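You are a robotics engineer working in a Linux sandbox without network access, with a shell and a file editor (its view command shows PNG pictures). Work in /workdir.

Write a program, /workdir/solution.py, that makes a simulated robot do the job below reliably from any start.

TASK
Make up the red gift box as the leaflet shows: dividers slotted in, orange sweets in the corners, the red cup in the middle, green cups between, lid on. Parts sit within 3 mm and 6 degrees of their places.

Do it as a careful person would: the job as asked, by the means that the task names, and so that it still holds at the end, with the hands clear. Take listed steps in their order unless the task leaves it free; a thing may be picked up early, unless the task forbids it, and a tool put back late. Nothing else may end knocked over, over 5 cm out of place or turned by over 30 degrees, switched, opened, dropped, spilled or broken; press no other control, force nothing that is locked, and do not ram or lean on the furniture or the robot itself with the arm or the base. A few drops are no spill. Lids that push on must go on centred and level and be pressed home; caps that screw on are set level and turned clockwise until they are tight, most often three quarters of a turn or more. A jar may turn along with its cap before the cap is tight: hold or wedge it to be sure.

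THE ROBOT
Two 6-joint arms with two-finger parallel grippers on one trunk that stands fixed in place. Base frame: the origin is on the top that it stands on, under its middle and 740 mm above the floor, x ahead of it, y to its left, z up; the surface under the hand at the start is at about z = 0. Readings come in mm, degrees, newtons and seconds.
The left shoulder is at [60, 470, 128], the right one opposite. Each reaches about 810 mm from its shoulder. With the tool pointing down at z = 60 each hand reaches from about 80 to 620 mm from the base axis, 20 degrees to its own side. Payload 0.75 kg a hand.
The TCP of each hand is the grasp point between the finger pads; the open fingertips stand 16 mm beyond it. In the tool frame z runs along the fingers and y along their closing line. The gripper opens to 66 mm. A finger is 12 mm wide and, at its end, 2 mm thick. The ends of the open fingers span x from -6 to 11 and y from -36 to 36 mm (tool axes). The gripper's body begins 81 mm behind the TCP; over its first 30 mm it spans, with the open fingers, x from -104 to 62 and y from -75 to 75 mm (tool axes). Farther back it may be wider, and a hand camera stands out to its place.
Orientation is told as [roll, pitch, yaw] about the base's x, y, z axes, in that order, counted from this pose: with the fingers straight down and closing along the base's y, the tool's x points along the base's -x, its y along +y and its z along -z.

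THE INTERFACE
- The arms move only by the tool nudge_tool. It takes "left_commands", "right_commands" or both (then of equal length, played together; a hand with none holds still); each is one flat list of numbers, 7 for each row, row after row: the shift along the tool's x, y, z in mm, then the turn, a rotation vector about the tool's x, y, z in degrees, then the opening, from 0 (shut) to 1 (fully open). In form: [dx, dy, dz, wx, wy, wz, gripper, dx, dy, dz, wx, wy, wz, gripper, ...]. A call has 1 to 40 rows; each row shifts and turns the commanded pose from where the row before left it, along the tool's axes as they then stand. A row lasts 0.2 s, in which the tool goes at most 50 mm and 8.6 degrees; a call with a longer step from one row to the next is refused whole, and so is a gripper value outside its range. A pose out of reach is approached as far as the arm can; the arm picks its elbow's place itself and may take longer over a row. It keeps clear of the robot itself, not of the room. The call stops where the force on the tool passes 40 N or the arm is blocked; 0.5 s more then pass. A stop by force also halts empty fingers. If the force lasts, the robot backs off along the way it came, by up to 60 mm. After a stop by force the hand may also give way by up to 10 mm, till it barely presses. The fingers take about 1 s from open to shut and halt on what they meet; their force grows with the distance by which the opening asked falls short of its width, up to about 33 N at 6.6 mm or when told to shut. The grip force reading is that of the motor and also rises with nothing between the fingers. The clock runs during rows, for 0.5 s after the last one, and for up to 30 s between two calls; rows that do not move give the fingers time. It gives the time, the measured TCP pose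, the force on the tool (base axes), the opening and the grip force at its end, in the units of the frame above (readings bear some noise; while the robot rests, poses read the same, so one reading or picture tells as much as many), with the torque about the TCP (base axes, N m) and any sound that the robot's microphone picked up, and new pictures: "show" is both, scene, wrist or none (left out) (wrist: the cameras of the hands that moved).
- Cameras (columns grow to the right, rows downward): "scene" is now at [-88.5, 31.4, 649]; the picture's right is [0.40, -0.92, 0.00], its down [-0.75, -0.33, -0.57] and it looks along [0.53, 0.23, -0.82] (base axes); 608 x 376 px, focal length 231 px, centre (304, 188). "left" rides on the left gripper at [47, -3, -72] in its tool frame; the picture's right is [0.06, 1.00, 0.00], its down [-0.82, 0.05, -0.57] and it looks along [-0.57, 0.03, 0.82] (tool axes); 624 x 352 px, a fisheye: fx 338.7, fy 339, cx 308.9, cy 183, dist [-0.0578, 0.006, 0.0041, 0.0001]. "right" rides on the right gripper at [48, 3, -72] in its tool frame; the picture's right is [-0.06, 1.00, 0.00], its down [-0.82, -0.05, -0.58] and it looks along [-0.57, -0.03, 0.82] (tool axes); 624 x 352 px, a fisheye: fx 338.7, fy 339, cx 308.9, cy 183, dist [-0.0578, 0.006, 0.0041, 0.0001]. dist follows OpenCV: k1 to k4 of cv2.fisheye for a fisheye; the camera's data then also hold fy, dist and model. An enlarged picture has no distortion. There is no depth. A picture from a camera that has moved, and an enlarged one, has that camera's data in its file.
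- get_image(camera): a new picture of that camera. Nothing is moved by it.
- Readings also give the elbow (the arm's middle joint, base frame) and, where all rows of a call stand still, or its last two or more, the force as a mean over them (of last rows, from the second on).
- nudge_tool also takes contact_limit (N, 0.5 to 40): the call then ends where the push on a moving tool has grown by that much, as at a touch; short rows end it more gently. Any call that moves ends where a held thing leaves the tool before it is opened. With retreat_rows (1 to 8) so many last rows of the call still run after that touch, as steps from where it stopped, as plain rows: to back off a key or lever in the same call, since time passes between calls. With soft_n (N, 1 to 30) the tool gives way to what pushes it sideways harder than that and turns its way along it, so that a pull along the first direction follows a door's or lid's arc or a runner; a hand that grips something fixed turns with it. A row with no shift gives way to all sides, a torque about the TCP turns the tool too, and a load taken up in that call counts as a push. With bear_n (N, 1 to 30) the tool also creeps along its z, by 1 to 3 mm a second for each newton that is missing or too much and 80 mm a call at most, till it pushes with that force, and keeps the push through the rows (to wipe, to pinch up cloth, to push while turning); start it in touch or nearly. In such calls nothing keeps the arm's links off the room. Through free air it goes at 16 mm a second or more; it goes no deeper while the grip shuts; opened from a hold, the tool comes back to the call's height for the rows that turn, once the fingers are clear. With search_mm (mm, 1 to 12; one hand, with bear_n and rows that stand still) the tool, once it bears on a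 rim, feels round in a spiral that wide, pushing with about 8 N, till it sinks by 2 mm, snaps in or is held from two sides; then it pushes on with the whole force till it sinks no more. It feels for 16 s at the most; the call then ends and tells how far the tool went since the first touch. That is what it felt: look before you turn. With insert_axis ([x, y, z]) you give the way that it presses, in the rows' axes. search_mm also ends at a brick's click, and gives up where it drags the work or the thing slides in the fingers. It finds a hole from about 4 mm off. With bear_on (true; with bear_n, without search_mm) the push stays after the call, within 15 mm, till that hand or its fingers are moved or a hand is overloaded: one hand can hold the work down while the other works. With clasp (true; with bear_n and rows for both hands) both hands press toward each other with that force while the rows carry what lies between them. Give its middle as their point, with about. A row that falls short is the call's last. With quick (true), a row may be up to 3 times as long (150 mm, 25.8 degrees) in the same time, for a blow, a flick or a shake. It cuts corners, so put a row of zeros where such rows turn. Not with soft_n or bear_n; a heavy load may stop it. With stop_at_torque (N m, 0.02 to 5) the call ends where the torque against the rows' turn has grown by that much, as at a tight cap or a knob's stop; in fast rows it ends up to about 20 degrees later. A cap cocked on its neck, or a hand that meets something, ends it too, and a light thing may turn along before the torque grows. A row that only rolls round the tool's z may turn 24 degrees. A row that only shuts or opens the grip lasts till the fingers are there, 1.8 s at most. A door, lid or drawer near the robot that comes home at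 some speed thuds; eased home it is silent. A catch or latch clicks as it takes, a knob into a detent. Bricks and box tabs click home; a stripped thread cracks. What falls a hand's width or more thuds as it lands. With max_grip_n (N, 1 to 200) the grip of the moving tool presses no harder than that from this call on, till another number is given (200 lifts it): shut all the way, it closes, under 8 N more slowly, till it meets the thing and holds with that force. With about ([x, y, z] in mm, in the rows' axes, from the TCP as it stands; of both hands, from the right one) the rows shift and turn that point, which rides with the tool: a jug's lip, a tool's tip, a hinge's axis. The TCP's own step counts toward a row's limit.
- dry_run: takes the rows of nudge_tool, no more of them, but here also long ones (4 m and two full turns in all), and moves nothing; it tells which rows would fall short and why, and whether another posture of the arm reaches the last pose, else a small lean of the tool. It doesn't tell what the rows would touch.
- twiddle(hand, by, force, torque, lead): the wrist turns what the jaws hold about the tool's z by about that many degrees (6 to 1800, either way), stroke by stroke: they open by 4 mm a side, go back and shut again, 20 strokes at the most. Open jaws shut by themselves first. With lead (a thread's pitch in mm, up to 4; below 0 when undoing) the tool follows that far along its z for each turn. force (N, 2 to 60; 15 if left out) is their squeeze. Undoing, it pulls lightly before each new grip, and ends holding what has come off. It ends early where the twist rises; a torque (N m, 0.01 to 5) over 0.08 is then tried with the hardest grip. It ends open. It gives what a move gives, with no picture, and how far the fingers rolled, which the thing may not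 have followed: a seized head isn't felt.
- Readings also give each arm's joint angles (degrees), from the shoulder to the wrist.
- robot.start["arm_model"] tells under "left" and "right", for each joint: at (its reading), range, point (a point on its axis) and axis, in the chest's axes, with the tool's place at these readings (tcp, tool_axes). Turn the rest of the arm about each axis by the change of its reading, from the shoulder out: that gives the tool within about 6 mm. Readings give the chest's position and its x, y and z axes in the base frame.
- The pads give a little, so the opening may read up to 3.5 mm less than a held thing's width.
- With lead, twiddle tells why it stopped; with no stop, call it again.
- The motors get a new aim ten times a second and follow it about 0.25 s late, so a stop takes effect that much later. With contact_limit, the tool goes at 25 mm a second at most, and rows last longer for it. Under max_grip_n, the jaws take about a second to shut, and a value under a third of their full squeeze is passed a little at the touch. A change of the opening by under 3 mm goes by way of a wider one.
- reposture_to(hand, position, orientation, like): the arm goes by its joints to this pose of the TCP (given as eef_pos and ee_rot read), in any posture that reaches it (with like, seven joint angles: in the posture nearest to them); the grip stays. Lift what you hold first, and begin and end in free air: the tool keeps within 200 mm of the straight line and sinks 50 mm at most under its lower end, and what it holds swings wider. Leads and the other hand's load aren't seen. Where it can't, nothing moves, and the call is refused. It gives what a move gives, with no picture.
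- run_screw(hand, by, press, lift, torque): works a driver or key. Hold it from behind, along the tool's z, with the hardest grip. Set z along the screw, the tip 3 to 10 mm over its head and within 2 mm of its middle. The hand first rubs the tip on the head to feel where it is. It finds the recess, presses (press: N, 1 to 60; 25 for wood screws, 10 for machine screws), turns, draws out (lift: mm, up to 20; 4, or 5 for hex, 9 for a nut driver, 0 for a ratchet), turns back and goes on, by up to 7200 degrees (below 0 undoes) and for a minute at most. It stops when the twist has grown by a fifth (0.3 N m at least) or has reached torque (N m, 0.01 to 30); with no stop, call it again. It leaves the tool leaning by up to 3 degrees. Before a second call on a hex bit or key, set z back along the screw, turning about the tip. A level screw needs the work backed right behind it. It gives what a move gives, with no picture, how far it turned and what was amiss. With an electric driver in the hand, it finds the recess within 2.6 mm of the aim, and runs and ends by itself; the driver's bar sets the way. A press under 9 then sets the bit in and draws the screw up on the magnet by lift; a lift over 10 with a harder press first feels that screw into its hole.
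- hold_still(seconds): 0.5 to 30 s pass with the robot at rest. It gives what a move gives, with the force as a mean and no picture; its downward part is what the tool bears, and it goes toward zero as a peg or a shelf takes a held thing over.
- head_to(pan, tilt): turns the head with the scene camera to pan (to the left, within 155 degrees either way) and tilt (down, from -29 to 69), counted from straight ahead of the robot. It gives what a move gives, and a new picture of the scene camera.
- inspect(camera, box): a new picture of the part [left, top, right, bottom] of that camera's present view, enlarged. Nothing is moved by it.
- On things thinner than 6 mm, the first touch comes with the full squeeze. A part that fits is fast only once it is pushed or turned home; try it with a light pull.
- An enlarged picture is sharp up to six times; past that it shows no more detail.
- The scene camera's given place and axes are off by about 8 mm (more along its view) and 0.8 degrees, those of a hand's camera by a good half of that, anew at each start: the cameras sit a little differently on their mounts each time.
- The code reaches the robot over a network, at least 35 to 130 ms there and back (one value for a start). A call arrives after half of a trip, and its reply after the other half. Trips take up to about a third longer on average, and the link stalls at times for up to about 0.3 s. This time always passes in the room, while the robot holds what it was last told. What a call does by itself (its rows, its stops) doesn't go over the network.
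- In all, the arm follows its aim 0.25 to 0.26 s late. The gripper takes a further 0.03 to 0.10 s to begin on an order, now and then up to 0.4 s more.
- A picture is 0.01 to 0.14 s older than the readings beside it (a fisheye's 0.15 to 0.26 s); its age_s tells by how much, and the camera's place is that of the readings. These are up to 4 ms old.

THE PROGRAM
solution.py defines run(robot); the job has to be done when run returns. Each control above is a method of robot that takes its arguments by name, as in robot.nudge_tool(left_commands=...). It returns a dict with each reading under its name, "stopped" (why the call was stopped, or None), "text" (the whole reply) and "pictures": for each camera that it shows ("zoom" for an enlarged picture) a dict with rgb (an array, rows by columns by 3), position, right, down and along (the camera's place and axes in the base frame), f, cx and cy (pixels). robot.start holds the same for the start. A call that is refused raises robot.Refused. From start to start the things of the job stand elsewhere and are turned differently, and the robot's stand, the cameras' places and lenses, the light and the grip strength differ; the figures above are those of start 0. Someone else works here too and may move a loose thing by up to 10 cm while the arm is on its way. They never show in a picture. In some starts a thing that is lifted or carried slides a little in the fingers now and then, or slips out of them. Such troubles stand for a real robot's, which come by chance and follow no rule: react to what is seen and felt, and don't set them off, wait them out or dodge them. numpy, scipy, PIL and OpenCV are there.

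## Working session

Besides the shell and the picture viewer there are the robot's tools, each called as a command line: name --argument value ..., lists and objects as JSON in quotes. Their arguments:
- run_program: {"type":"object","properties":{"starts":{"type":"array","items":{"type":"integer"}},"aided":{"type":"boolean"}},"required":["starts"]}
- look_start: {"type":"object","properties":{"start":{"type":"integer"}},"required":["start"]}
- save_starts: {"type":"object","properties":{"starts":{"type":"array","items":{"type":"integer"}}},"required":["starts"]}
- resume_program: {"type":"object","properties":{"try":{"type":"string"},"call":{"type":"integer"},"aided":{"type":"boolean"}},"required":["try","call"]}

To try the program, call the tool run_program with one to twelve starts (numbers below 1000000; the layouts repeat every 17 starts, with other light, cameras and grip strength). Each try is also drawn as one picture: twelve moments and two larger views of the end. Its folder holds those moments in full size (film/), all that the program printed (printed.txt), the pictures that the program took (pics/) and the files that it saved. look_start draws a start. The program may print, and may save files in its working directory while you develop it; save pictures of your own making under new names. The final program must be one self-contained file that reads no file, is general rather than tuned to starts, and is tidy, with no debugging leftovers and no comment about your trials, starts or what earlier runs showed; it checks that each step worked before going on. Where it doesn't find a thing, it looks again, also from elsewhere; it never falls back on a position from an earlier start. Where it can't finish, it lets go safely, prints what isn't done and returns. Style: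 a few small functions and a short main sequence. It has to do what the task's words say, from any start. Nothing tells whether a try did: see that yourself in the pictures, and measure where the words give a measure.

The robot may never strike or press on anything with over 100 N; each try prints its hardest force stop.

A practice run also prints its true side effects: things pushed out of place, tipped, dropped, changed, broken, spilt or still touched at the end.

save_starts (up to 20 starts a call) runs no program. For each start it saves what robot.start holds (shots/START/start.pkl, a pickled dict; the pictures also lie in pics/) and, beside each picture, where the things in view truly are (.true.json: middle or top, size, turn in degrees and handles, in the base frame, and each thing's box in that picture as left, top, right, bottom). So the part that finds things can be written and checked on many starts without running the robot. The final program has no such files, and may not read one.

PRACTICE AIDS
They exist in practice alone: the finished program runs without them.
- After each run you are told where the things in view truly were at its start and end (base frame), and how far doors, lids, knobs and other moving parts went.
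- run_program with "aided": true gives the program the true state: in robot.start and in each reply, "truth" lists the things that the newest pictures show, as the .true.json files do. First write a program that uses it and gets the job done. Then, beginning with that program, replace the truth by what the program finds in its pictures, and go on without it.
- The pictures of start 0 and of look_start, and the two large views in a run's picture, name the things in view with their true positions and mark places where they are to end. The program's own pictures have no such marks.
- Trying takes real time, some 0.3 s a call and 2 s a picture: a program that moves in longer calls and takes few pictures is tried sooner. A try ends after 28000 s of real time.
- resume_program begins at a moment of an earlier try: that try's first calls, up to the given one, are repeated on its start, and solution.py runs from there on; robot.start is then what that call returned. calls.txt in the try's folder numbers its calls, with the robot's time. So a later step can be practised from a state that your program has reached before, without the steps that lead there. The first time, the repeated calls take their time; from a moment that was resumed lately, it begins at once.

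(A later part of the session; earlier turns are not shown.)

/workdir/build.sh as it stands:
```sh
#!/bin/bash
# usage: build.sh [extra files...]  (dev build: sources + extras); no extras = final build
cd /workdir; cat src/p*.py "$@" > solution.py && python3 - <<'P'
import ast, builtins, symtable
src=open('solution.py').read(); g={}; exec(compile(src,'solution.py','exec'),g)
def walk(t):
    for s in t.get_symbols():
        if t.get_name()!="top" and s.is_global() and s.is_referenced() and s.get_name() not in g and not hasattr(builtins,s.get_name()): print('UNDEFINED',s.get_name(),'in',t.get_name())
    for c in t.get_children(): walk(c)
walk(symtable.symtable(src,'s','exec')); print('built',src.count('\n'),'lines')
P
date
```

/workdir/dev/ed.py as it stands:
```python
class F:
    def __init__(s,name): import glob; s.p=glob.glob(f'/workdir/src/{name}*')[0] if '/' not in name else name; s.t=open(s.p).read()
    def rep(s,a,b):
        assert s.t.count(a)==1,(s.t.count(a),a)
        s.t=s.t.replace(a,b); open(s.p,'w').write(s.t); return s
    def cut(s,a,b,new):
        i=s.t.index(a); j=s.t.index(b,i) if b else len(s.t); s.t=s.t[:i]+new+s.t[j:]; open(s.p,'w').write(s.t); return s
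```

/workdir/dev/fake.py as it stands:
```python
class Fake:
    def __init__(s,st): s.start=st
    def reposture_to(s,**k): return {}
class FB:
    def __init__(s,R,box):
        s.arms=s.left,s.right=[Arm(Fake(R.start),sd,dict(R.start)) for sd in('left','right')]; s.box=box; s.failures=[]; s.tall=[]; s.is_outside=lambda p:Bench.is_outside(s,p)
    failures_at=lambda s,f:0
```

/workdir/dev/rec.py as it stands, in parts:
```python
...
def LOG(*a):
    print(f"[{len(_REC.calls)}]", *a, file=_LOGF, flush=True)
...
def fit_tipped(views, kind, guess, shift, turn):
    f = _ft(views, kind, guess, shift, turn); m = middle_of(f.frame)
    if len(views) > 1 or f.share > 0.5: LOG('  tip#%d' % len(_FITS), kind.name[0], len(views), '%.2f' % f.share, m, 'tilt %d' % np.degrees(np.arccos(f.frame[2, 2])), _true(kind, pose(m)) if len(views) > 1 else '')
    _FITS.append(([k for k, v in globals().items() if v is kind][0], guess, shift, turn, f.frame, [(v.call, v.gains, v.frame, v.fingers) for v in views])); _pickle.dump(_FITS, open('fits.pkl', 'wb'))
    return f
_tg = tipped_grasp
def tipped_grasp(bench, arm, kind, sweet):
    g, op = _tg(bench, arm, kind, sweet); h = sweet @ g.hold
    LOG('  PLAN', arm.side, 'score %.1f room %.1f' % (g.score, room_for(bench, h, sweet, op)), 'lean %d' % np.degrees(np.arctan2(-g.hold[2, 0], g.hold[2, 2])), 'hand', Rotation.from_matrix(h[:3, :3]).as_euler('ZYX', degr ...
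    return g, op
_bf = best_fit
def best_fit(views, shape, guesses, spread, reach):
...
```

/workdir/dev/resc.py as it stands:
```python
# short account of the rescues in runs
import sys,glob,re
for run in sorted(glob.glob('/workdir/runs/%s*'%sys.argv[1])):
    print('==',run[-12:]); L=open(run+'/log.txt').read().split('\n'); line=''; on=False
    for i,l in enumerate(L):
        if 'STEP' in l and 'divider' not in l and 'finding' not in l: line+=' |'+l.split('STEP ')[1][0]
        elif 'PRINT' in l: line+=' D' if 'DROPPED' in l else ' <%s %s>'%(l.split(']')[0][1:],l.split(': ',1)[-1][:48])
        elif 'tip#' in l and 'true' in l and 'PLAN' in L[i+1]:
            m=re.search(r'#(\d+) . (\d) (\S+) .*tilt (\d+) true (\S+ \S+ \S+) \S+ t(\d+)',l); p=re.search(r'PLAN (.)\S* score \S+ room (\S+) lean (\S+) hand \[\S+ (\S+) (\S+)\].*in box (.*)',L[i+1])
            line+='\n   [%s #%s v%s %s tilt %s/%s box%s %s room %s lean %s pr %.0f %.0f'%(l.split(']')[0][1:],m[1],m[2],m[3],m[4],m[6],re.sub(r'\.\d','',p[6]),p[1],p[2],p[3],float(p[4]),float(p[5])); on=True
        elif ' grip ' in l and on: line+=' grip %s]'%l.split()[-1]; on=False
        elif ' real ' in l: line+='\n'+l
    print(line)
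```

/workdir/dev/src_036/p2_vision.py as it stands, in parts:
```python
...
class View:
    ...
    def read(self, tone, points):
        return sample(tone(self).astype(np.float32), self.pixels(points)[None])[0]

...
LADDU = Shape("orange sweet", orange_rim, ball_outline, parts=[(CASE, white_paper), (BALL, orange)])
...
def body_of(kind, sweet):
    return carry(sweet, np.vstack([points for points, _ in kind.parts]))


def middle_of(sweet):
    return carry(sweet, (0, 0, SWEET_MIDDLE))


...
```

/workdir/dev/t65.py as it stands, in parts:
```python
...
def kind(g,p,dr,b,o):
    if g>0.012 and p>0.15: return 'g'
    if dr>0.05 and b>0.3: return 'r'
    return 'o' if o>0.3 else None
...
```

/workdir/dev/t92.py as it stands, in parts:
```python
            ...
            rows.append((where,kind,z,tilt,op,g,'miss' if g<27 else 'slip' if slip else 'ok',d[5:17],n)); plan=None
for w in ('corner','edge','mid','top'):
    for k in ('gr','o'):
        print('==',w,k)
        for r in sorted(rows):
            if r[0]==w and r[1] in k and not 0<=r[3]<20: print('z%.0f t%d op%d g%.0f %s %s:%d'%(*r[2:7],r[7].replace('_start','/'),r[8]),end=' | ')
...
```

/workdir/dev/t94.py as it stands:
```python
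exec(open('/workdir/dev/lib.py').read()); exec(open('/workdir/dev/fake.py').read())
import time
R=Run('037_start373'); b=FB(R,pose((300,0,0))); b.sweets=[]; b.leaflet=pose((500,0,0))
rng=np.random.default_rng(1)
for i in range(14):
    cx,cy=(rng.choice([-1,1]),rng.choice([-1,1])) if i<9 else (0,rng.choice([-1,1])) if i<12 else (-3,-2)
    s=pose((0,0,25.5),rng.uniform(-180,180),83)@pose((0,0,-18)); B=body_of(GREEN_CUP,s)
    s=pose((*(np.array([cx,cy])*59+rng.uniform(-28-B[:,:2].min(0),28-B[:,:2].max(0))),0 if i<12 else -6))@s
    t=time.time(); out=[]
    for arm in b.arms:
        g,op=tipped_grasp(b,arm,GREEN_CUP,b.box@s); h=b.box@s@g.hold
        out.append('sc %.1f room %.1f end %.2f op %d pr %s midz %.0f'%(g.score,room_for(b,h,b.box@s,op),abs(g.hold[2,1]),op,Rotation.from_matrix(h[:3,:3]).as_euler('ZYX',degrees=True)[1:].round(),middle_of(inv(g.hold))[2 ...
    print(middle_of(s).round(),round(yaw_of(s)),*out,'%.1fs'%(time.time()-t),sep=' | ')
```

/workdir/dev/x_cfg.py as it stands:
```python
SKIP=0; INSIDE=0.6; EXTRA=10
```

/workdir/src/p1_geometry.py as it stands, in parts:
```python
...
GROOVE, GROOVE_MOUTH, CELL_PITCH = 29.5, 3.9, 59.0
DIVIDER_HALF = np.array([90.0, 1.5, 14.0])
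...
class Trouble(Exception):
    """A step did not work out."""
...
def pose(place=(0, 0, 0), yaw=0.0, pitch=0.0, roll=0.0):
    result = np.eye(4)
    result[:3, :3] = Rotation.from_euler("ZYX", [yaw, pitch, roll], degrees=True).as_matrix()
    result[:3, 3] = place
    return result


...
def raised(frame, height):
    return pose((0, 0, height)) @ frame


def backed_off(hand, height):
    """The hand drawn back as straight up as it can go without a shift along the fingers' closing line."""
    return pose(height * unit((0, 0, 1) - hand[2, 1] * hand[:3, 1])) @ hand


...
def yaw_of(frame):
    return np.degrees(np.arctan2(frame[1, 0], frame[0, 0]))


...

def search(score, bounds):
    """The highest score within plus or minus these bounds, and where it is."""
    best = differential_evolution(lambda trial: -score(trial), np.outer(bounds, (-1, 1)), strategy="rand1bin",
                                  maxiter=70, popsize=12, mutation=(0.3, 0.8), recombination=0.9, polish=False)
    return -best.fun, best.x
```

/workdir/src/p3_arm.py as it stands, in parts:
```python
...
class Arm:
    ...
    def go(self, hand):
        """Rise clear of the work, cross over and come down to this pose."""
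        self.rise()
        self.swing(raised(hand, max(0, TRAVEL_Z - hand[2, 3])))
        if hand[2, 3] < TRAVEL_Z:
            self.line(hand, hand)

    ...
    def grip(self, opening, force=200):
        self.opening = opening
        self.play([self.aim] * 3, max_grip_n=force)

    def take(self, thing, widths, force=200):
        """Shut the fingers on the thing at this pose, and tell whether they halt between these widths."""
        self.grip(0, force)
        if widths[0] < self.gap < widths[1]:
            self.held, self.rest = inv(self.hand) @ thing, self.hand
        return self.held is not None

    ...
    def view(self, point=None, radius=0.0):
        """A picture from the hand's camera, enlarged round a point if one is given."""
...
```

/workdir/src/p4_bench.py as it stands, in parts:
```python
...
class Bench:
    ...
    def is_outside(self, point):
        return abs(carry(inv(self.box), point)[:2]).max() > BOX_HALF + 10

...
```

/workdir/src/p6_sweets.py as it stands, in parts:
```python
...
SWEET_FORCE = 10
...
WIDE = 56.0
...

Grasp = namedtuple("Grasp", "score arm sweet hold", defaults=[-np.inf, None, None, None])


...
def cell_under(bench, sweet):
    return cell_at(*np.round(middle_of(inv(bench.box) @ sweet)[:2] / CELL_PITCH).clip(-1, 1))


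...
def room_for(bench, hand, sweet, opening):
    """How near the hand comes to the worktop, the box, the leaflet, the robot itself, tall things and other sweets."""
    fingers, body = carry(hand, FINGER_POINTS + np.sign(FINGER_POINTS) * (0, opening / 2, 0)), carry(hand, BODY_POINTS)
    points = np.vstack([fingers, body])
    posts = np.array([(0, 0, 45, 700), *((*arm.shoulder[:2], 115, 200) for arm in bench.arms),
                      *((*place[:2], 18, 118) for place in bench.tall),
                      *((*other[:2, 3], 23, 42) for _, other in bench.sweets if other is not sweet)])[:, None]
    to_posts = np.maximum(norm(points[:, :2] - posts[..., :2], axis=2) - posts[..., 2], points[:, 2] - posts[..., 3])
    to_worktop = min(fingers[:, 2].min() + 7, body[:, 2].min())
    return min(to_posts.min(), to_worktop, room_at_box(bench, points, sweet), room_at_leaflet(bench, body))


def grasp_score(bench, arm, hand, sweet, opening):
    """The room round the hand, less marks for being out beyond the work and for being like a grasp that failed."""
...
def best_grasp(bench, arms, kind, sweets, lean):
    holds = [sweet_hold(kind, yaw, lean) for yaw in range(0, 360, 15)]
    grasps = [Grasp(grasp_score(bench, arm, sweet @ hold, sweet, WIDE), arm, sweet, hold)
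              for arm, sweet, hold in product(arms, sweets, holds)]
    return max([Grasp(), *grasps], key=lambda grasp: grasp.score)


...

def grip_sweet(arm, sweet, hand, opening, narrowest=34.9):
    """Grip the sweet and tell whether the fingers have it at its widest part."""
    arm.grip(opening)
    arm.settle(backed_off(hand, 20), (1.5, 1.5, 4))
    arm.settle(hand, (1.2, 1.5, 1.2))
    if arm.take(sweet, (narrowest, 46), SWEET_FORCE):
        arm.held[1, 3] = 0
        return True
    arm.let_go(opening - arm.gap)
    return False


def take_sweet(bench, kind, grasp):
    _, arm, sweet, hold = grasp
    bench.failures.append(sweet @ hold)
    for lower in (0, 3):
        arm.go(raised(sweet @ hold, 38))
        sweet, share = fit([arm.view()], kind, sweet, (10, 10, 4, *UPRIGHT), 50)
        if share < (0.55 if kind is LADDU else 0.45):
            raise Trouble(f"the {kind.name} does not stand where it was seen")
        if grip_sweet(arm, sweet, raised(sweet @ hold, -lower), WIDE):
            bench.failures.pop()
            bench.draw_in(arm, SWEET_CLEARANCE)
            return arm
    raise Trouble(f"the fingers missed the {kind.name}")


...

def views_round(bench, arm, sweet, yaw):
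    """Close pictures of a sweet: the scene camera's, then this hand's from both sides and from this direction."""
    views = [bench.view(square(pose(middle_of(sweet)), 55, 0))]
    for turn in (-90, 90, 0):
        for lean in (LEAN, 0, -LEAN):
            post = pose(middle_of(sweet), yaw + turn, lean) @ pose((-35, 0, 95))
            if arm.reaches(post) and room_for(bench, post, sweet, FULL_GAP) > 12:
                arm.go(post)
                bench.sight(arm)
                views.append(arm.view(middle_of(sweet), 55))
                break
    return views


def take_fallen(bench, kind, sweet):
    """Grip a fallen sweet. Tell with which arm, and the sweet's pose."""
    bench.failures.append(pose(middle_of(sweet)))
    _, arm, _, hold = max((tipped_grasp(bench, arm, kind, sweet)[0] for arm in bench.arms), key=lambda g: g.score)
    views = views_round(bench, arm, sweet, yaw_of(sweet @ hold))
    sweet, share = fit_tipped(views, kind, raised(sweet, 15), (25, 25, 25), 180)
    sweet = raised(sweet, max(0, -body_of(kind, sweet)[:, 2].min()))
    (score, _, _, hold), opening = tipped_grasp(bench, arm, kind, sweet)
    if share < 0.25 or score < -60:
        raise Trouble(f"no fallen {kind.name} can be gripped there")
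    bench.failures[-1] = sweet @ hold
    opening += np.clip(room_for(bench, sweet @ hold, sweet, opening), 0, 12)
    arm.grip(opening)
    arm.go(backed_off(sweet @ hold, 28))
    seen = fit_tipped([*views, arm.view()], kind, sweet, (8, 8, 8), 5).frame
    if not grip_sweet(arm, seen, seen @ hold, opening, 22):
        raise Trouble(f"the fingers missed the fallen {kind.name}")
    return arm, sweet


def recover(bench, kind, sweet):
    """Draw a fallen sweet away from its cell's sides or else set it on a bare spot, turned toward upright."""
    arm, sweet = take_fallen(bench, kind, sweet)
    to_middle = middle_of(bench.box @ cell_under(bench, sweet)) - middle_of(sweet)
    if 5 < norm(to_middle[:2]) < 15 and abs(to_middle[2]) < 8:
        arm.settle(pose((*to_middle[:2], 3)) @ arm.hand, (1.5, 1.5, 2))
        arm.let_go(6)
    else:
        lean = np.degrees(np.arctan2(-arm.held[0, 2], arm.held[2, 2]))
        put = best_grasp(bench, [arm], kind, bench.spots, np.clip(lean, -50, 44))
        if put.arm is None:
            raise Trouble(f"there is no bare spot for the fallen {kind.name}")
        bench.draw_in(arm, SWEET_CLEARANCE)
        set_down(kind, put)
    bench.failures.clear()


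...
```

```bash
cd /workdir && python dev/resc.py '038_start38[14]' | cut -c1-200
```

```text
== 038_start381
 |r D
   [291 #361 v4 0.73 tilt 131/132 box[64 -66 28] l room -2.3 lean -176 pr -33 -1 grip 32.2]
   [327 #396 v4 0.72 tilt 83/83 box[58 -58 25] l room 1.4 lean 7 pr -15 -5 grip 33.2]
   [362 #431 v4 0.70 tilt 83/82 box[-144 85 19] l room 13.5 lean -90 pr -7 -18 grip 36.7]
   [407 #465 v4 0.42 tilt 89/82 box[-167 -230 23] r room 15.3 lean -48 pr 42 2 grip 45.4]
   [444 #499 v4 0.74 tilt 178/180 box[-176 81 17] l room 7.4 lean 138 pr -40 1 grip 50.4] <465 the fingers missed the fallen red cup>
   [485 #533 v4 0.71 tilt 174/180 box[-187 77 15] l room 8.4 lean -133 pr 41 -4 <501 stopped in row 4 (left hand): the force on the t>
   [524 #567 v4 0.74 tilt 179/180 box[-187 79 16] l room 10.6 lean 141 pr -40 0 grip 39.6]
   [561 #600 v4 0.63 tilt 79/82 box[-159 -236 31] r room 18.3 lean 61 pr -17 8 grip 41.0] |g D
   [649 #666 v4 0.73 tilt 78/82 box[52 -64 27] l room 2.4 lean 1 pr -0 -1 grip 33.7]
   [684 #699 v4 0.64 tilt 85/83 box[56 -59 25] r room 0.6 lean 9 pr -9 -1 grip 32.1]
   [720 #732 v4 0.62 tilt 85/82 box[-151 -238 21] r room 14.0 lean 0 pr 28 7 grip 34.6]
   [757 #765 v4 0.64 tilt 79/82 box[-178 17 21] l room 15.0 lean -55 pr 19 -3 grip 46.0] <768 the fingers missed the fallen green cup>
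   [782 #796 v2 0.77 tilt 78/83 box[-178 17 21] r room 14.1 lean 53 pr -18 5 grip 46.1] <793 the fingers missed the fallen green cup>
   [813 #829 v4 0.73 tilt 80/83 box[-176 19 19] l room 14.1 lean -16 pr 31 -1 grip 33.9]
   [846 #862 v3 0.75 tilt 86/82 box[-158 74 21] l room 19.4 lean 48 pr -38 2 grip 40.9] |g D
   [932 #924 v3 0.64 tilt 87/82 box[-62 -58 22] r room 1.2 lean 27 pr 0 2 grip 32.1]
   [963 #955 v2 0.73 tilt 76/82 box[-138 -249 23] l room 20.8 lean 49 pr -27 -3 grip 40.5] |g D
   [1052 #1018 v4 0.74 tilt 80/82 box[60 62 24] l room 1.4 lean -3 pr 0 6 grip 32.4]
   [1087 #1051 v4 0.50 tilt 93/83 box[-133 70 20] l room 12.9 lean 53 pr -38 4 grip 46.7] <1099 the fingers missed the fallen green cup>
   [1119 #1084 v4 0.52 tilt 92/83 box[-132 76 20] l room 13.8 lean 58 pr -33 28 grip 39.9] |g D
   [1209 #1144 v4 0.69 tilt 2/0 box[43 -31 51] r room 13.6 lean -33 pr -36 2 grip 40.8] |o D
   [1297 #1202 v4 0.78 tilt 124/121 box[68 62 24] l room -1.4 lean 114 pr -9 -17 grip 37.9] <1324 stopped in row 4 (left hand): the held thing lef>
   [1347 #1235 v4 0.75 tilt 121/112 box[52 62 20] l room -2.5 lean 113 pr -7 -14 grip 39.1]
   [1389 #1269 v4 0.79 tilt 112/109 box[60 60 19] l room -3.9 lean 107 pr -4 -12 grip 39.0]
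   [1434 #1304 v4 0.75 tilt 124/121 box[-188 -5 20] l room 14.2 lean -119 pr 26 -2 grip 43.6]
   [1471 #1340 v4 0.83 tilt 88/78 box[-140 -235 20] r room 14.0 lean 53 pr -35 -1 grip 39.7] |o D
   [1561 #1397 v4 1.14 tilt 11/0 box[-38 -43 50] r room 9.9 lean 23 pr 16 -9 grip 40.0] |o |o |l |l |l |l |l |l |l |l |l |l |h
[1864] real 4027 cpu 1092
== 038_start384
 |r D
   [320 #384 v4 0.71 tilt 83/82 box[-60 -50 19] r room -3.3 lean 82 pr -1 12 grip 40.0]
   [365 #418 v4 0.51 tilt 88/83 box[-52 -49 19] r room 0.9 lean -100 pr -12 -2 <383 stopped in row 1 (right hand): the force on the >
   [406 #452 v4 0.46 tilt 98/82 box[-57 -43 21] r room 1.7 lean -152 pr -1 2 grip 33.4]
   [443 #486 v4 0.71 tilt 78/82 box[-194 178 21] l room 17.1 lean 47 pr -30 -12 grip 40.3] |g D
   [534 #551 v4 0.62 tilt 89/83 box[-51 -50 26] r room 5.0 lean 56 pr -0 -3 grip 33.4]
   [568 #585 v4 0.72 tilt 88/82 box[-56 -53 23] r room 0.1 lean -5 pr -14 -2 grip 33.1]
   [602 #618 v4 0.72 tilt 88/82 box[-57 -62 23] r room 0.6 lean 1 pr -16 -0 grip 33.2]
   [637 #652 v4 0.50 tilt 106/82 box[-159 -151 21] r room 14.4 lean 81 pr -25 -1 grip 40.2] |g <712 the green cup does not stand where it was seen> D
   [752 #731 v4 0.71 tilt 81/84 box[-49 58 23] l room 0.0 lean 0 pr -0 4 grip 34.0]
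   [787 #764 v4 0.70 tilt 82/83 box[-59 61 25] r room 0.7 lean -18 pr -3 3 grip 32.7]
   [824 #797 v4 0.73 tilt 81/82 box[-159 -6 19] r room 13.8 lean 55 pr -17 -7 grip 46.3] <837 the fingers missed the fallen green cup>
   [857 #830 v4 0.74 tilt 84/83 box[-158 -7 19] r room 15.8 lean 14 pr -2 -2 grip 33.5] |g <957 stopped in row 10 (right hand): the held thing l>
   [979 #923 v4 0.79 tilt 96/99 box[15 -113 30] r room 4.9 lean -112 pr -16 -25 grip 40.5]
   [1014 #954 v4 0.68 tilt 86/82 box[-192 172 21] l room 20.1 lean 50 pr -36 -1 grip 40.7] |g D
   [1102 #1012 v4 0.61 tilt 84/82 box[52 -49 24] r room 0.5 lean 21 pr 0 -5 grip 36.0]
   [1137 #1042 v4 0.57 tilt 96/82 box[62 -45 21] r room 2.2 lean 171 pr -0 -1 grip 32.7]
   [1173 #1073 v4 0.54 tilt 98/82 box[54 -58 21] r room 0.7 lean 143 pr 7 0 grip 33.3]
   [1209 #1105 v4 0.65 tilt 86/82 box[-211 -142 19] r room 19.0 lean 62 pr -23 -1 grip 46.0] <1221 the fingers missed the fallen green cup>
   [1241 #1137 v4 0.63 tilt 83/83 box[-213 -140 19] r room 19.5 lean 65 pr 36 -0 grip 32.6]
   [1276 #1169 v4 0.68 tilt 80/82 box[-244 -103 19] r room 14.7 lean 28 pr 40 3 grip 33.1] <1319 the fingers missed the fallen green cup>
   [1339 #1230 v4 0.63 tilt 79/83 box[-191 -124 26] r room 15.7 lean -61 pr 15 -1 grip 46.0] <1352 the fingers missed the fallen green cup>
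   [1372 #1262 v4 0.71 tilt 81/83 box[-195 -122 20] r room 17.4 lean -5 pr 44 1 grip 34.6]
   [1409 #1294 v4 0.73 tilt 74/82 box[-161 -2 22] l room 14.1 lean 41 pr -23 8 grip 46.4] <1421 the fingers missed the fallen green cup>
   [1441 #1326 v4 0.72 tilt 81/83 box[-163 -5 19] r room 13.9 lean -52 pr 17 -9 grip 45.9] |o D
   [1534 #1379 v4 0.64 tilt 128/121 box[-66 -67 20] r room -1.2 lean -134 pr 3 -23 grip 39.4]
   [1579 #1408 v4 0.72 tilt 131/120 box[-57 -60 23] l room -0.0 lean -136 pr -2 -10 grip 39.5]
   [1615 #1438 v4 0.91 tilt 86/78 box[-214 -129 20] r room 18.0 lean 63 pr -23 3 grip 43.7]
   [1646 #1465 v2 0.86 tilt 88/79 box[-172 -73 20] l room 14.1 lean 66 pr -22 1 grip 40.7] |o D
   [1757 #1517 v2 0.97 tilt 3/0 box[42 -38 52] l room 11.4 lean -21 pr -19 1 grip 40.2] |o <1823 stopped in row 3 (right hand): the held thing le> |o |l |l |l |l |l |l |l |l |l |l |h
[2022] real 4265 cpu 1195
```

```bash
cd /workdir && sed -e "s/for w in ('corner','edge','mid','top')/for w in ('out',)/" -e 's/sorted(rows)/sorted(rows,key=lambda r:r[7:])/' dev/t92.py > dev/t95.py && python dev/t95.py | tr '|' '\n' | grep -E "==|03[1-8]/" | tr '\n' '|'
```

```text
== out gr| z6 t133 op48 g45 ok 031/226:407 | z0 t180 op43 g41 ok 031/226:449 | z-2 t83 op48 g46 ok 031/226:485 | z2 t83 op43 g41 ok 031/226:525 | z7 t82 op43 g39 ok 037/357:589 | z3 t82 op43 g41 ok 037/357:625 | z3 t180 op43 g40 ok 037/357:842 | z9 t82 op43 g40 ok 037/366:468 | z9 t82 op43 g41 ok 037/366:507 | z7 t82 op43 g40 ok 037/366:545 | z8 t82 op43 g41 ok 037/366:582 | z3 t82 op43 g41 ok 037/366:610 | z6 t83 op48 g45 ok 037/369:318 | z12 t82 op47 g39 ok 037/369:379 | z6 t86 op43 g40 ok 037/369:596 | z-0 t83 op43 g40 ok 038/375:331 | z2 t82 op43 g40 ok 038/375:544 | z3 t82 op43 g41 ok 038/375:734 | z5 t82 op43 g40 ok 038/375:857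 | z7 t82 op43 g40 ok 038/375:892 | z3 t82 op43 g40 ok 038/375:1021 | z4 t82 op43 g40 ok 038/378:490 | z2 t82 op43 g41 ok 038/378:611 | z8 t83 op48 g45 ok 038/378:803 | z2 t82 op43 g41 slip 038/378:969 | z5 t82 op43 g37 ok 038/381:380 | z12 t82 op48 g45 ok 038/381:417 | z12 t180 op43 g50 ok 038/381:462 | z8 t180 op43 g40 ok 038/381:534 | z4 t82 op43 g41 ok 038/381:571 | z-2 t82 op40 g35 ok 038/381:730 | z10 t82 op48 g46 ok 038/381:765 | z9 t83 op48 g46 ok 038/381:790 | z-2 t83 op40 g34 ok 038/381:822 | z1 t82 op43 g41 ok 038/381:856 | z3 t82 op43 g40 ok 038/381:976 | z9 t83 op48 g47 ok 038/381:1096 | z-1 t83 op43 g40 ok 038/381:1129 | z1 t82 op43 g40 ok 038/384:454 | z6 t82 op43 g40 ok 038/384:646 | z10 t82 op48 g46 ok 038/384:834 | z-4 t83 op38 g34 ok 038/384:867 | z3 t82 op43 g41 ok 038/384:898 | z8 t99 op43 g40 ok 038/384:987 | z1 t82 op43 g41 ok 038/384:1023 | z8 t82 op48 g46 ok 038/384:1218 | z-5 t83 op38 g33 ok 038/384:1249 | z-4 t82 op38 g33 ok 038/384:1288 | z9 t82 op48 g46 ok 038/384:1316 | z9 t83 op48 g46 ok 038/384:1349 | z-2 t83 op40 g35 ok 038/384:1382 | z12 t82 op48 g46 ok 038/384:1418 | z9 t83 op48 g46 ok 038/384:1452 | z3 t82 op43 g41 ok 038/387:421 | z8 t82 op48 g45 ok 038/387:633 | z3 t82 op43 g41 ok 038/387:672 | z2 t82 op43 g40 ok 038/387:795 | z3 t82 op43 g40 ok 038/387:969 | z12 t83 op48 g44 ok 038/390:340 | z12 t82 op48 g45 ok 038/390:378 | z6 t83 op48 g46 ok 038/390:414 | z4 t83 op43 g40 ok 038/390:453 | z-2 t83 op40 g32 ok 038/390:487 | z1 t83 op43 g36 ok 038/390:526 | z1 t83 op43 g35 ok 038/390:563 | z-3 t83 op40 g33 ok 038/390:598 | z11 t83 op48 g46 ok 038/390:636 |== out o| z1 t150 op42 g40 ok 036/356:620 | z-1 t110 op42 g38 slip 036/356:654 | z-3 t109 op42 g36 slip 036/356:690 | z8 t110 op42 g40 ok 037/363:782 | z8 t78 op42 g41 ok 038/375:1155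 | z6 t121 op42 g40 ok 038/375:1379 | z5 t121 op43 g40 ok 038/375:1413 | z8 t78 op43 g40 ok 038/375:1450 | z4 t121 op43 g40 ok 038/378:1081 | z9 t78 op43 g41 ok 038/378:1118 | z6 t121 op43 g41 ok 038/378:1381 | z5 t121 op43 g40 ok 038/378:1419 | z6 t78 op43 g41 slip 038/378:1655 | z9 t78 op43 g41 ok 038/378:1688 | z6 t121 op48 g44 ok 038/381:1444 | z8 t78 op43 g40 ok 038/381:1481 | z6 t78 op48 g44 ok 038/384:1625 | z7 t79 op42 g41 ok 038/384:1659 | z8 t121 op42 g40 ok 038/387:1104 |
```

```bash
cd /workdir && python - <<'E'
exec(open('dev/ed.py').read())
F('p6').rep('min(fingers[:, 2].min() + 7, body[:, 2].min())','min(3 * fingers[:, 2].min() - 9, body[:, 2].min())').cut('def tipped_grasp(','def views_round(','''def weighed_grasp(bench, arm, kind, sweet, yaw, pitch, roll, depth):
    """This grasp on a fallen sweet, marked for room, for being square on and deep, and for turning it upright."""
    turn = pose(middle_of(sweet), yaw, pitch, roll)
    body, endwise = body_of(kind, inv(turn) @ sweet), abs(turn[:3, 1] @ sweet[:3, 2])
    give = 7 if endwise > 0.97 and kind is not LADDU else 1
    touched = [body[across > across.max() - give] for across in (body[:, 1], -body[:, 1])]
    first, second = (spot.mean(0) for spot in touched)
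    hand = turn @ pose((*(first + second)[:2] / 2, min(spot[:, 2].max() for spot in touched) - 4 - depth))
    opening, to_turn = np.ptp(body[:, 1]) + 3, np.degrees(np.arccos(hand[:3, 2] @ sweet[:3, 2]))
    score = grasp_score(bench, arm, hand, sweet, opening) + 2 * min(0, room_for(bench, hand, sweet, opening))
    score -= 0.3 * norm((first - second)[::2]) + min(6, 18 * endwise) + 0.05 * abs(roll)
    score += min(0.6 * depth, 2.1 * depth) - 0.1 * max(0, to_turn - 50)
    return Grasp(max(score, -100), arm, sweet, inv(sweet) @ hand, opening)


def tipped_grasp(bench, arms, kind, sweet):
    """The best grasp on a fallen sweet, sought from each of its four sides."""
    def best_from(arm, yaw):
        def weigh(trial):
            return weighed_grasp(bench, arm, kind, sweet, yaw + trial[0], *trial[1:])

        return weigh(search(lambda trial: weigh(trial).score, (45, 50, 30, 7), 30)[1])

    heading = np.degrees(np.arctan2(sweet[1, 2], sweet[0, 2]))
    return best_of(best_from(arm, heading + turn) for arm in arms for turn in (0, 90, 180, 270))


''').rep('''Grasp = namedtuple("Grasp", "score arm sweet hold", defaults=[-np.inf, None, None, None])
''','''Grasp = namedtuple("Grasp", "score arm sweet hold opening", defaults=[-np.inf, None, None, None, WIDE])


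def best_of(grasps):
    return max([Grasp(), *grasps], key=lambda grasp: grasp.score)
''').rep('''    grasps = [Grasp(grasp_score(bench, arm, sweet @ hold, sweet, WIDE), arm, sweet, hold)
              for arm, sweet, hold in product(arms, sweets, holds)]
    return max([Grasp(), *grasps], key=lambda grasp: grasp.score)
''','''    return best_of(Grasp(grasp_score(bench, arm, sweet @ hold, sweet, WIDE), arm, sweet, hold)
                   for arm, sweet, hold in product(arms, sweets, holds))
''').rep('''    _, arm, sweet, hold = grasp
''','''    _, arm, sweet, hold, opening = grasp
''').rep('raised(sweet @ hold, -lower), WIDE)','raised(sweet @ hold, -lower), opening)'
).rep('opening, narrowest=34.9):','opening, widths=(34.9, 46)):').rep('arm.take(sweet, (narrowest, 46), SWEET_FORCE)','arm.take(sweet, widths, SWEET_FORCE)'
).cut('def take_fallen(','def recover(','''def take_fallen(bench, kind, sweet):
    """Grip a fallen sweet. Tell with which arm, and the sweet's pose."""
    _, arm, _, hold, _ = tipped_grasp(bench, bench.arms, kind, sweet)
    views = views_round(bench, arm, sweet, yaw_of(sweet @ hold))
    sweet, share = fit_tipped(views, kind, raised(sweet, 15), (25, 25, 25), 180)
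    sweet = raised(sweet, max(0, -body_of(kind, sweet)[:, 2].min()))
    score, _, _, hold, opening = tipped_grasp(bench, [arm], kind, sweet)
    bench.failures.append(sweet @ hold)
    if share < 0.25 or score < -60:
        raise Trouble(f"no fallen {kind.name} can be gripped there")
    opening += np.clip(room_for(bench, sweet @ hold, sweet, opening), 0, 12)
    arm.grip(opening)
    arm.go(backed_off(sweet @ hold, 28))
    seen = fit_tipped([*views, arm.view()], kind, sweet, (8, 8, 8), 5).frame
    if not grip_sweet(arm, seen, seen @ hold, opening, (22, 48)):
        raise Trouble(f"the fingers missed the fallen {kind.name}")
    return arm, sweet


''')
F('p1').rep('def search(score, bounds):','def search(score, bounds, rounds=70):').rep('maxiter=70','maxiter=rounds')
t=open('dev/rec.py').read(); i=t.index('def tipped_grasp'); j=t.index('_bf = best_fit')
t=t[:i]+'''def tipped_grasp(bench, arms, kind, sweet):
    g = _tg(bench, arms, kind, sweet); h = sweet @ g.hold; op = g.opening
    LOG('  PLAN', g.arm.side, 'score %.1f room %.1f' % (g.score, room_for(bench, h, sweet, op)), 'lean %d' % np.degrees(np.arctan2(-g.hold[2, 0], g.hold[2, 2])), 'hand', Rotation.from_matrix(h[:3, :3]).as_euler('ZYX', degrees=True), 'op %d' % op, 'mid in hand', middle_of(inv(g.hold)), 'in box', middle_of(inv(bench.box) @ sweet))
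    return g
'''+t[j:]; open('dev/rec.py','w').write(t)
E
sed -i 's/g,op=tipped_grasp(b,arm,GREEN_CUP,b.box@s);/g=tipped_grasp(b,[arm],GREEN_CUP,b.box@s); op=g.opening;/; s/range(14)/range(18)/' dev/t94.py; python dev/t94.py; awk 'length>120' src/*.py
```

```text
[-67.  65.  26.] | 162 | sc -6.6 room 1.8 end 0.99 op 38 pr [-17. -14.] midz -9 | sc -8.2 room -0.1 end 0.98 op 40 pr [-1. 16.] midz -8 | 13.4s
[-51. -61.  26.] | -28 | sc -4.8 room 2.4 end 0.98 op 40 pr [-18.   8.] midz -6 | sc -4.5 room 2.4 end 0.99 op 38 pr [21. -8.] midz -6 | 13.7s
[61. 60. 26.] | -170 | sc -8.9 room -2.1 end 0.01 op 43 pr [12. -7.] midz -1 | sc -9.0 room -2.2 end 0.00 op 43 pr [-21.   4.] midz -3 | 13.0s
[ 57. -57.  26.] | 104 | sc -10.9 room -1.4 end 0.14 op 43 pr [-29.  -1.] midz -3 | sc -9.8 room -0.8 end 0.98 op 40 pr [-15.   5.] midz -2 | 11.3s
[ 58. -63.  26.] | -35 | sc -5.8 room 1.8 end 0.99 op 38 pr [-14.  10.] midz -6 | sc -5.4 room 0.9 end 1.00 op 36 pr [-2. -4.] midz -5 | 11.4s
[-60.  65.  26.] | -79 | sc -9.1 room -2.7 end 0.00 op 43 pr [22. -4.] midz -2 | sc -9.3 room -2.7 end 0.00 op 43 pr [-7.  8.] midz 0 | 12.8s
[59. 57. 26.] | 81 | sc -6.6 room 0.7 end 1.00 op 36 pr [15. -3.] midz -5 | sc -7.2 room 0.0 end 1.00 op 36 pr [-27.   7.] midz -6 | 13.0s
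[ 57. -65.  26.] | 169 | sc -10.6 room -1.9 end 0.00 op 43 pr [ 7. 20.] midz -2 | sc -7.8 room -0.8 end 0.98 op 40 pr [-13.  -5.] midz -2 | 12.9s
[-57.  69.  26.] | 100 | sc -8.3 room -0.0 end 0.99 op 38 pr [-29.  14.] midz -8 | sc -8.1 room 0.0 end 0.99 op 38 pr [-26.  15.] midz -8 | 11.5s
[  2. -66.  26.] | 10 | sc -3.6 room 1.9 end 0.98 op 40 pr [-11.  -2.] midz -3 | sc -3.4 room 1.8 end 0.98 op 40 pr [10.  2.] midz -2 | 11.0s
[  5. -55.  26.] | 51 | sc -2.5 room 3.2 end 0.98 op 40 pr [-17.   5.] midz -4 | sc -3.0 room 4.2 end 0.99 op 38 pr [21. -4.] midz -6 | 11.3s
[-1. 62. 26.] | 122 | sc -4.4 room 3.3 end 0.99 op 38 pr [ 7. -4.] midz -7 | sc -3.9 room 3.3 end 0.99 op 38 pr [-6.  4.] midz -7 | 12.7s
[-182. -109.   20.] | 91 | sc 16.0 room 14.3 end 0.00 op 43 pr [-28. -13.] midz 1 | sc 15.6 room 14.1 end 0.00 op 43 pr [28.  9.] midz 3 | 11.6s
[-173. -120.   20.] | 66 | sc 14.6 room 15.7 end 0.00 op 43 pr [-23.   9.] midz 2 | sc 15.7 room 14.0 end 0.00 op 43 pr [19. -3.] midz 4 | 11.1s
[-181. -122.   20.] | 109 | sc 15.5 room 14.6 end 0.00 op 43 pr [-32. -14.] midz 1 | sc 14.4 room 14.2 end 0.00 op 43 pr [-32.  -8.] midz 3 | 12.3s
[-175. -111.   20.] | 128 | sc 14.5 room 15.5 end 0.00 op 43 pr [-25. -13.] midz 1 | sc 13.6 room 14.2 end 0.00 op 43 pr [-25.  -7.] midz 3 | 12.3s
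[-179. -125.   20.] | -10 | sc 12.9 room 13.8 end 0.00 op 43 pr [ 11. -19.] midz 2 | sc 17.5 room 15.0 end 0.00 op 43 pr [34.  2.] midz 1 | 12.1s
[-173. -111.   20.] | 52 | sc 14.5 room 14.5 end 0.00 op 43 pr [16.  7.] midz 4 | sc 15.6 room 14.9 end 0.00 op 43 pr [16.  7.] midz 4 | 11.0s
```

```bash
cd /workdir && awk -F'[][]' '$2>=294 && $2<=308' runs/038_start390/log.txt | cut -c1-200; python - <<'E'
exec(open('dev/ed.py').read())
F('p6').cut('def take_fallen(','def recover(','''def at_rest(bench, kind, sweet):
    """The sweet's pose, moved out of the worktop or, where it lies in a cell, out of that cell's floor and sides."""
    if bench.is_outside(middle_of(sweet)) or middle_of(sweet)[2] > 35:
        return raised(sweet, max(0, -body_of(kind, sweet)[:, 2].min()))
    body, half = body_of(kind, inv(bench.box @ cell_under(bench, sweet)) @ sweet), GROOVE - DIVIDER_HALF[1]
    shift = np.clip(0, (-half, -half, 0) - body.min(0), (half, half, np.inf) - body.max(0))
    return pose(bench.box[:3, :3] @ shift) @ sweet


def take_fallen(bench, kind, rough):
    """Grip a fallen sweet. Tell with which arm, and the sweet's pose."""
    _, arm, _, hold, _ = tipped_grasp(bench, bench.arms, kind, rough)
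    views = views_round(bench, arm, rough, yaw_of(rough @ hold))
    sweet, share = fit_tipped(views, kind, raised(rough, 15), (25, 25, 25), 180)
    score, _, sweet, hold, opening = tipped_grasp(bench, [arm], kind, at_rest(bench, kind, sweet))
    if share < 0.25 or score < -60:
        bench.failures.append(pose(middle_of(rough)))
        raise Trouble(f"no fallen {kind.name} can be gripped there")
    bench.failures.append(sweet @ hold)
    opening += np.clip(room_for(bench, sweet @ hold, sweet, opening), 0, 12)
    arm.grip(opening)
    arm.go(backed_off(sweet @ hold, 28))
    sweet = at_rest(bench, kind, fit_tipped([*views, arm.view()], kind, sweet, (8, 8, 8), 5).frame)
    if not grip_sweet(arm, sweet, sweet @ hold, opening, (22, 48)):
        raise Trouble(f"the fingers missed the fallen {kind.name}")
    return arm, sweet


''')
E
echo 'SKIP=0; INSIDE=0.4; EXTRA=25' > dev/x_cfg.py; sed -i '/^def put_lid/d' dev/x_drop2.py; ./build.sh dev/rec.py dev/x_drop2.py dev/x_cfg.py; awk 'length>120' src/*.py
```

```text
[294]   fit#363 box 1.00 [-0.7 0.8 0.7 -0.1 0.1 0.1] at [252.4 -20.1 0.7] true 255 -6 26 y-90 t0
[295]   tip#364 r 4 0.49 [200.6 -61.1 21.5] tilt 91 true 204 -55 25 y164 t83
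[295]   PLAN right score -8.2 room 4.1 lean 129 hand [-170.4 -9.2 -7.3] op 40 mid in hand [-2.2 -2.6 -14.8] in box [-52.1 -40.6 21.5]
[299]   tip#365 r 5 0.55 [197.8 -61.0 19.6] tilt 93 true 204 -55 25 y164 t83
[303]     settle 3 [0.7 0.2 0.5] at [198.3 -67.0 54.1]
[305]     settle 2 [-1.0 -0.3 0.7] at [198.2 -65.0 34.2]
[306]     grip right 34.4
built 1701 lines
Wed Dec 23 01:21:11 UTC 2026
```

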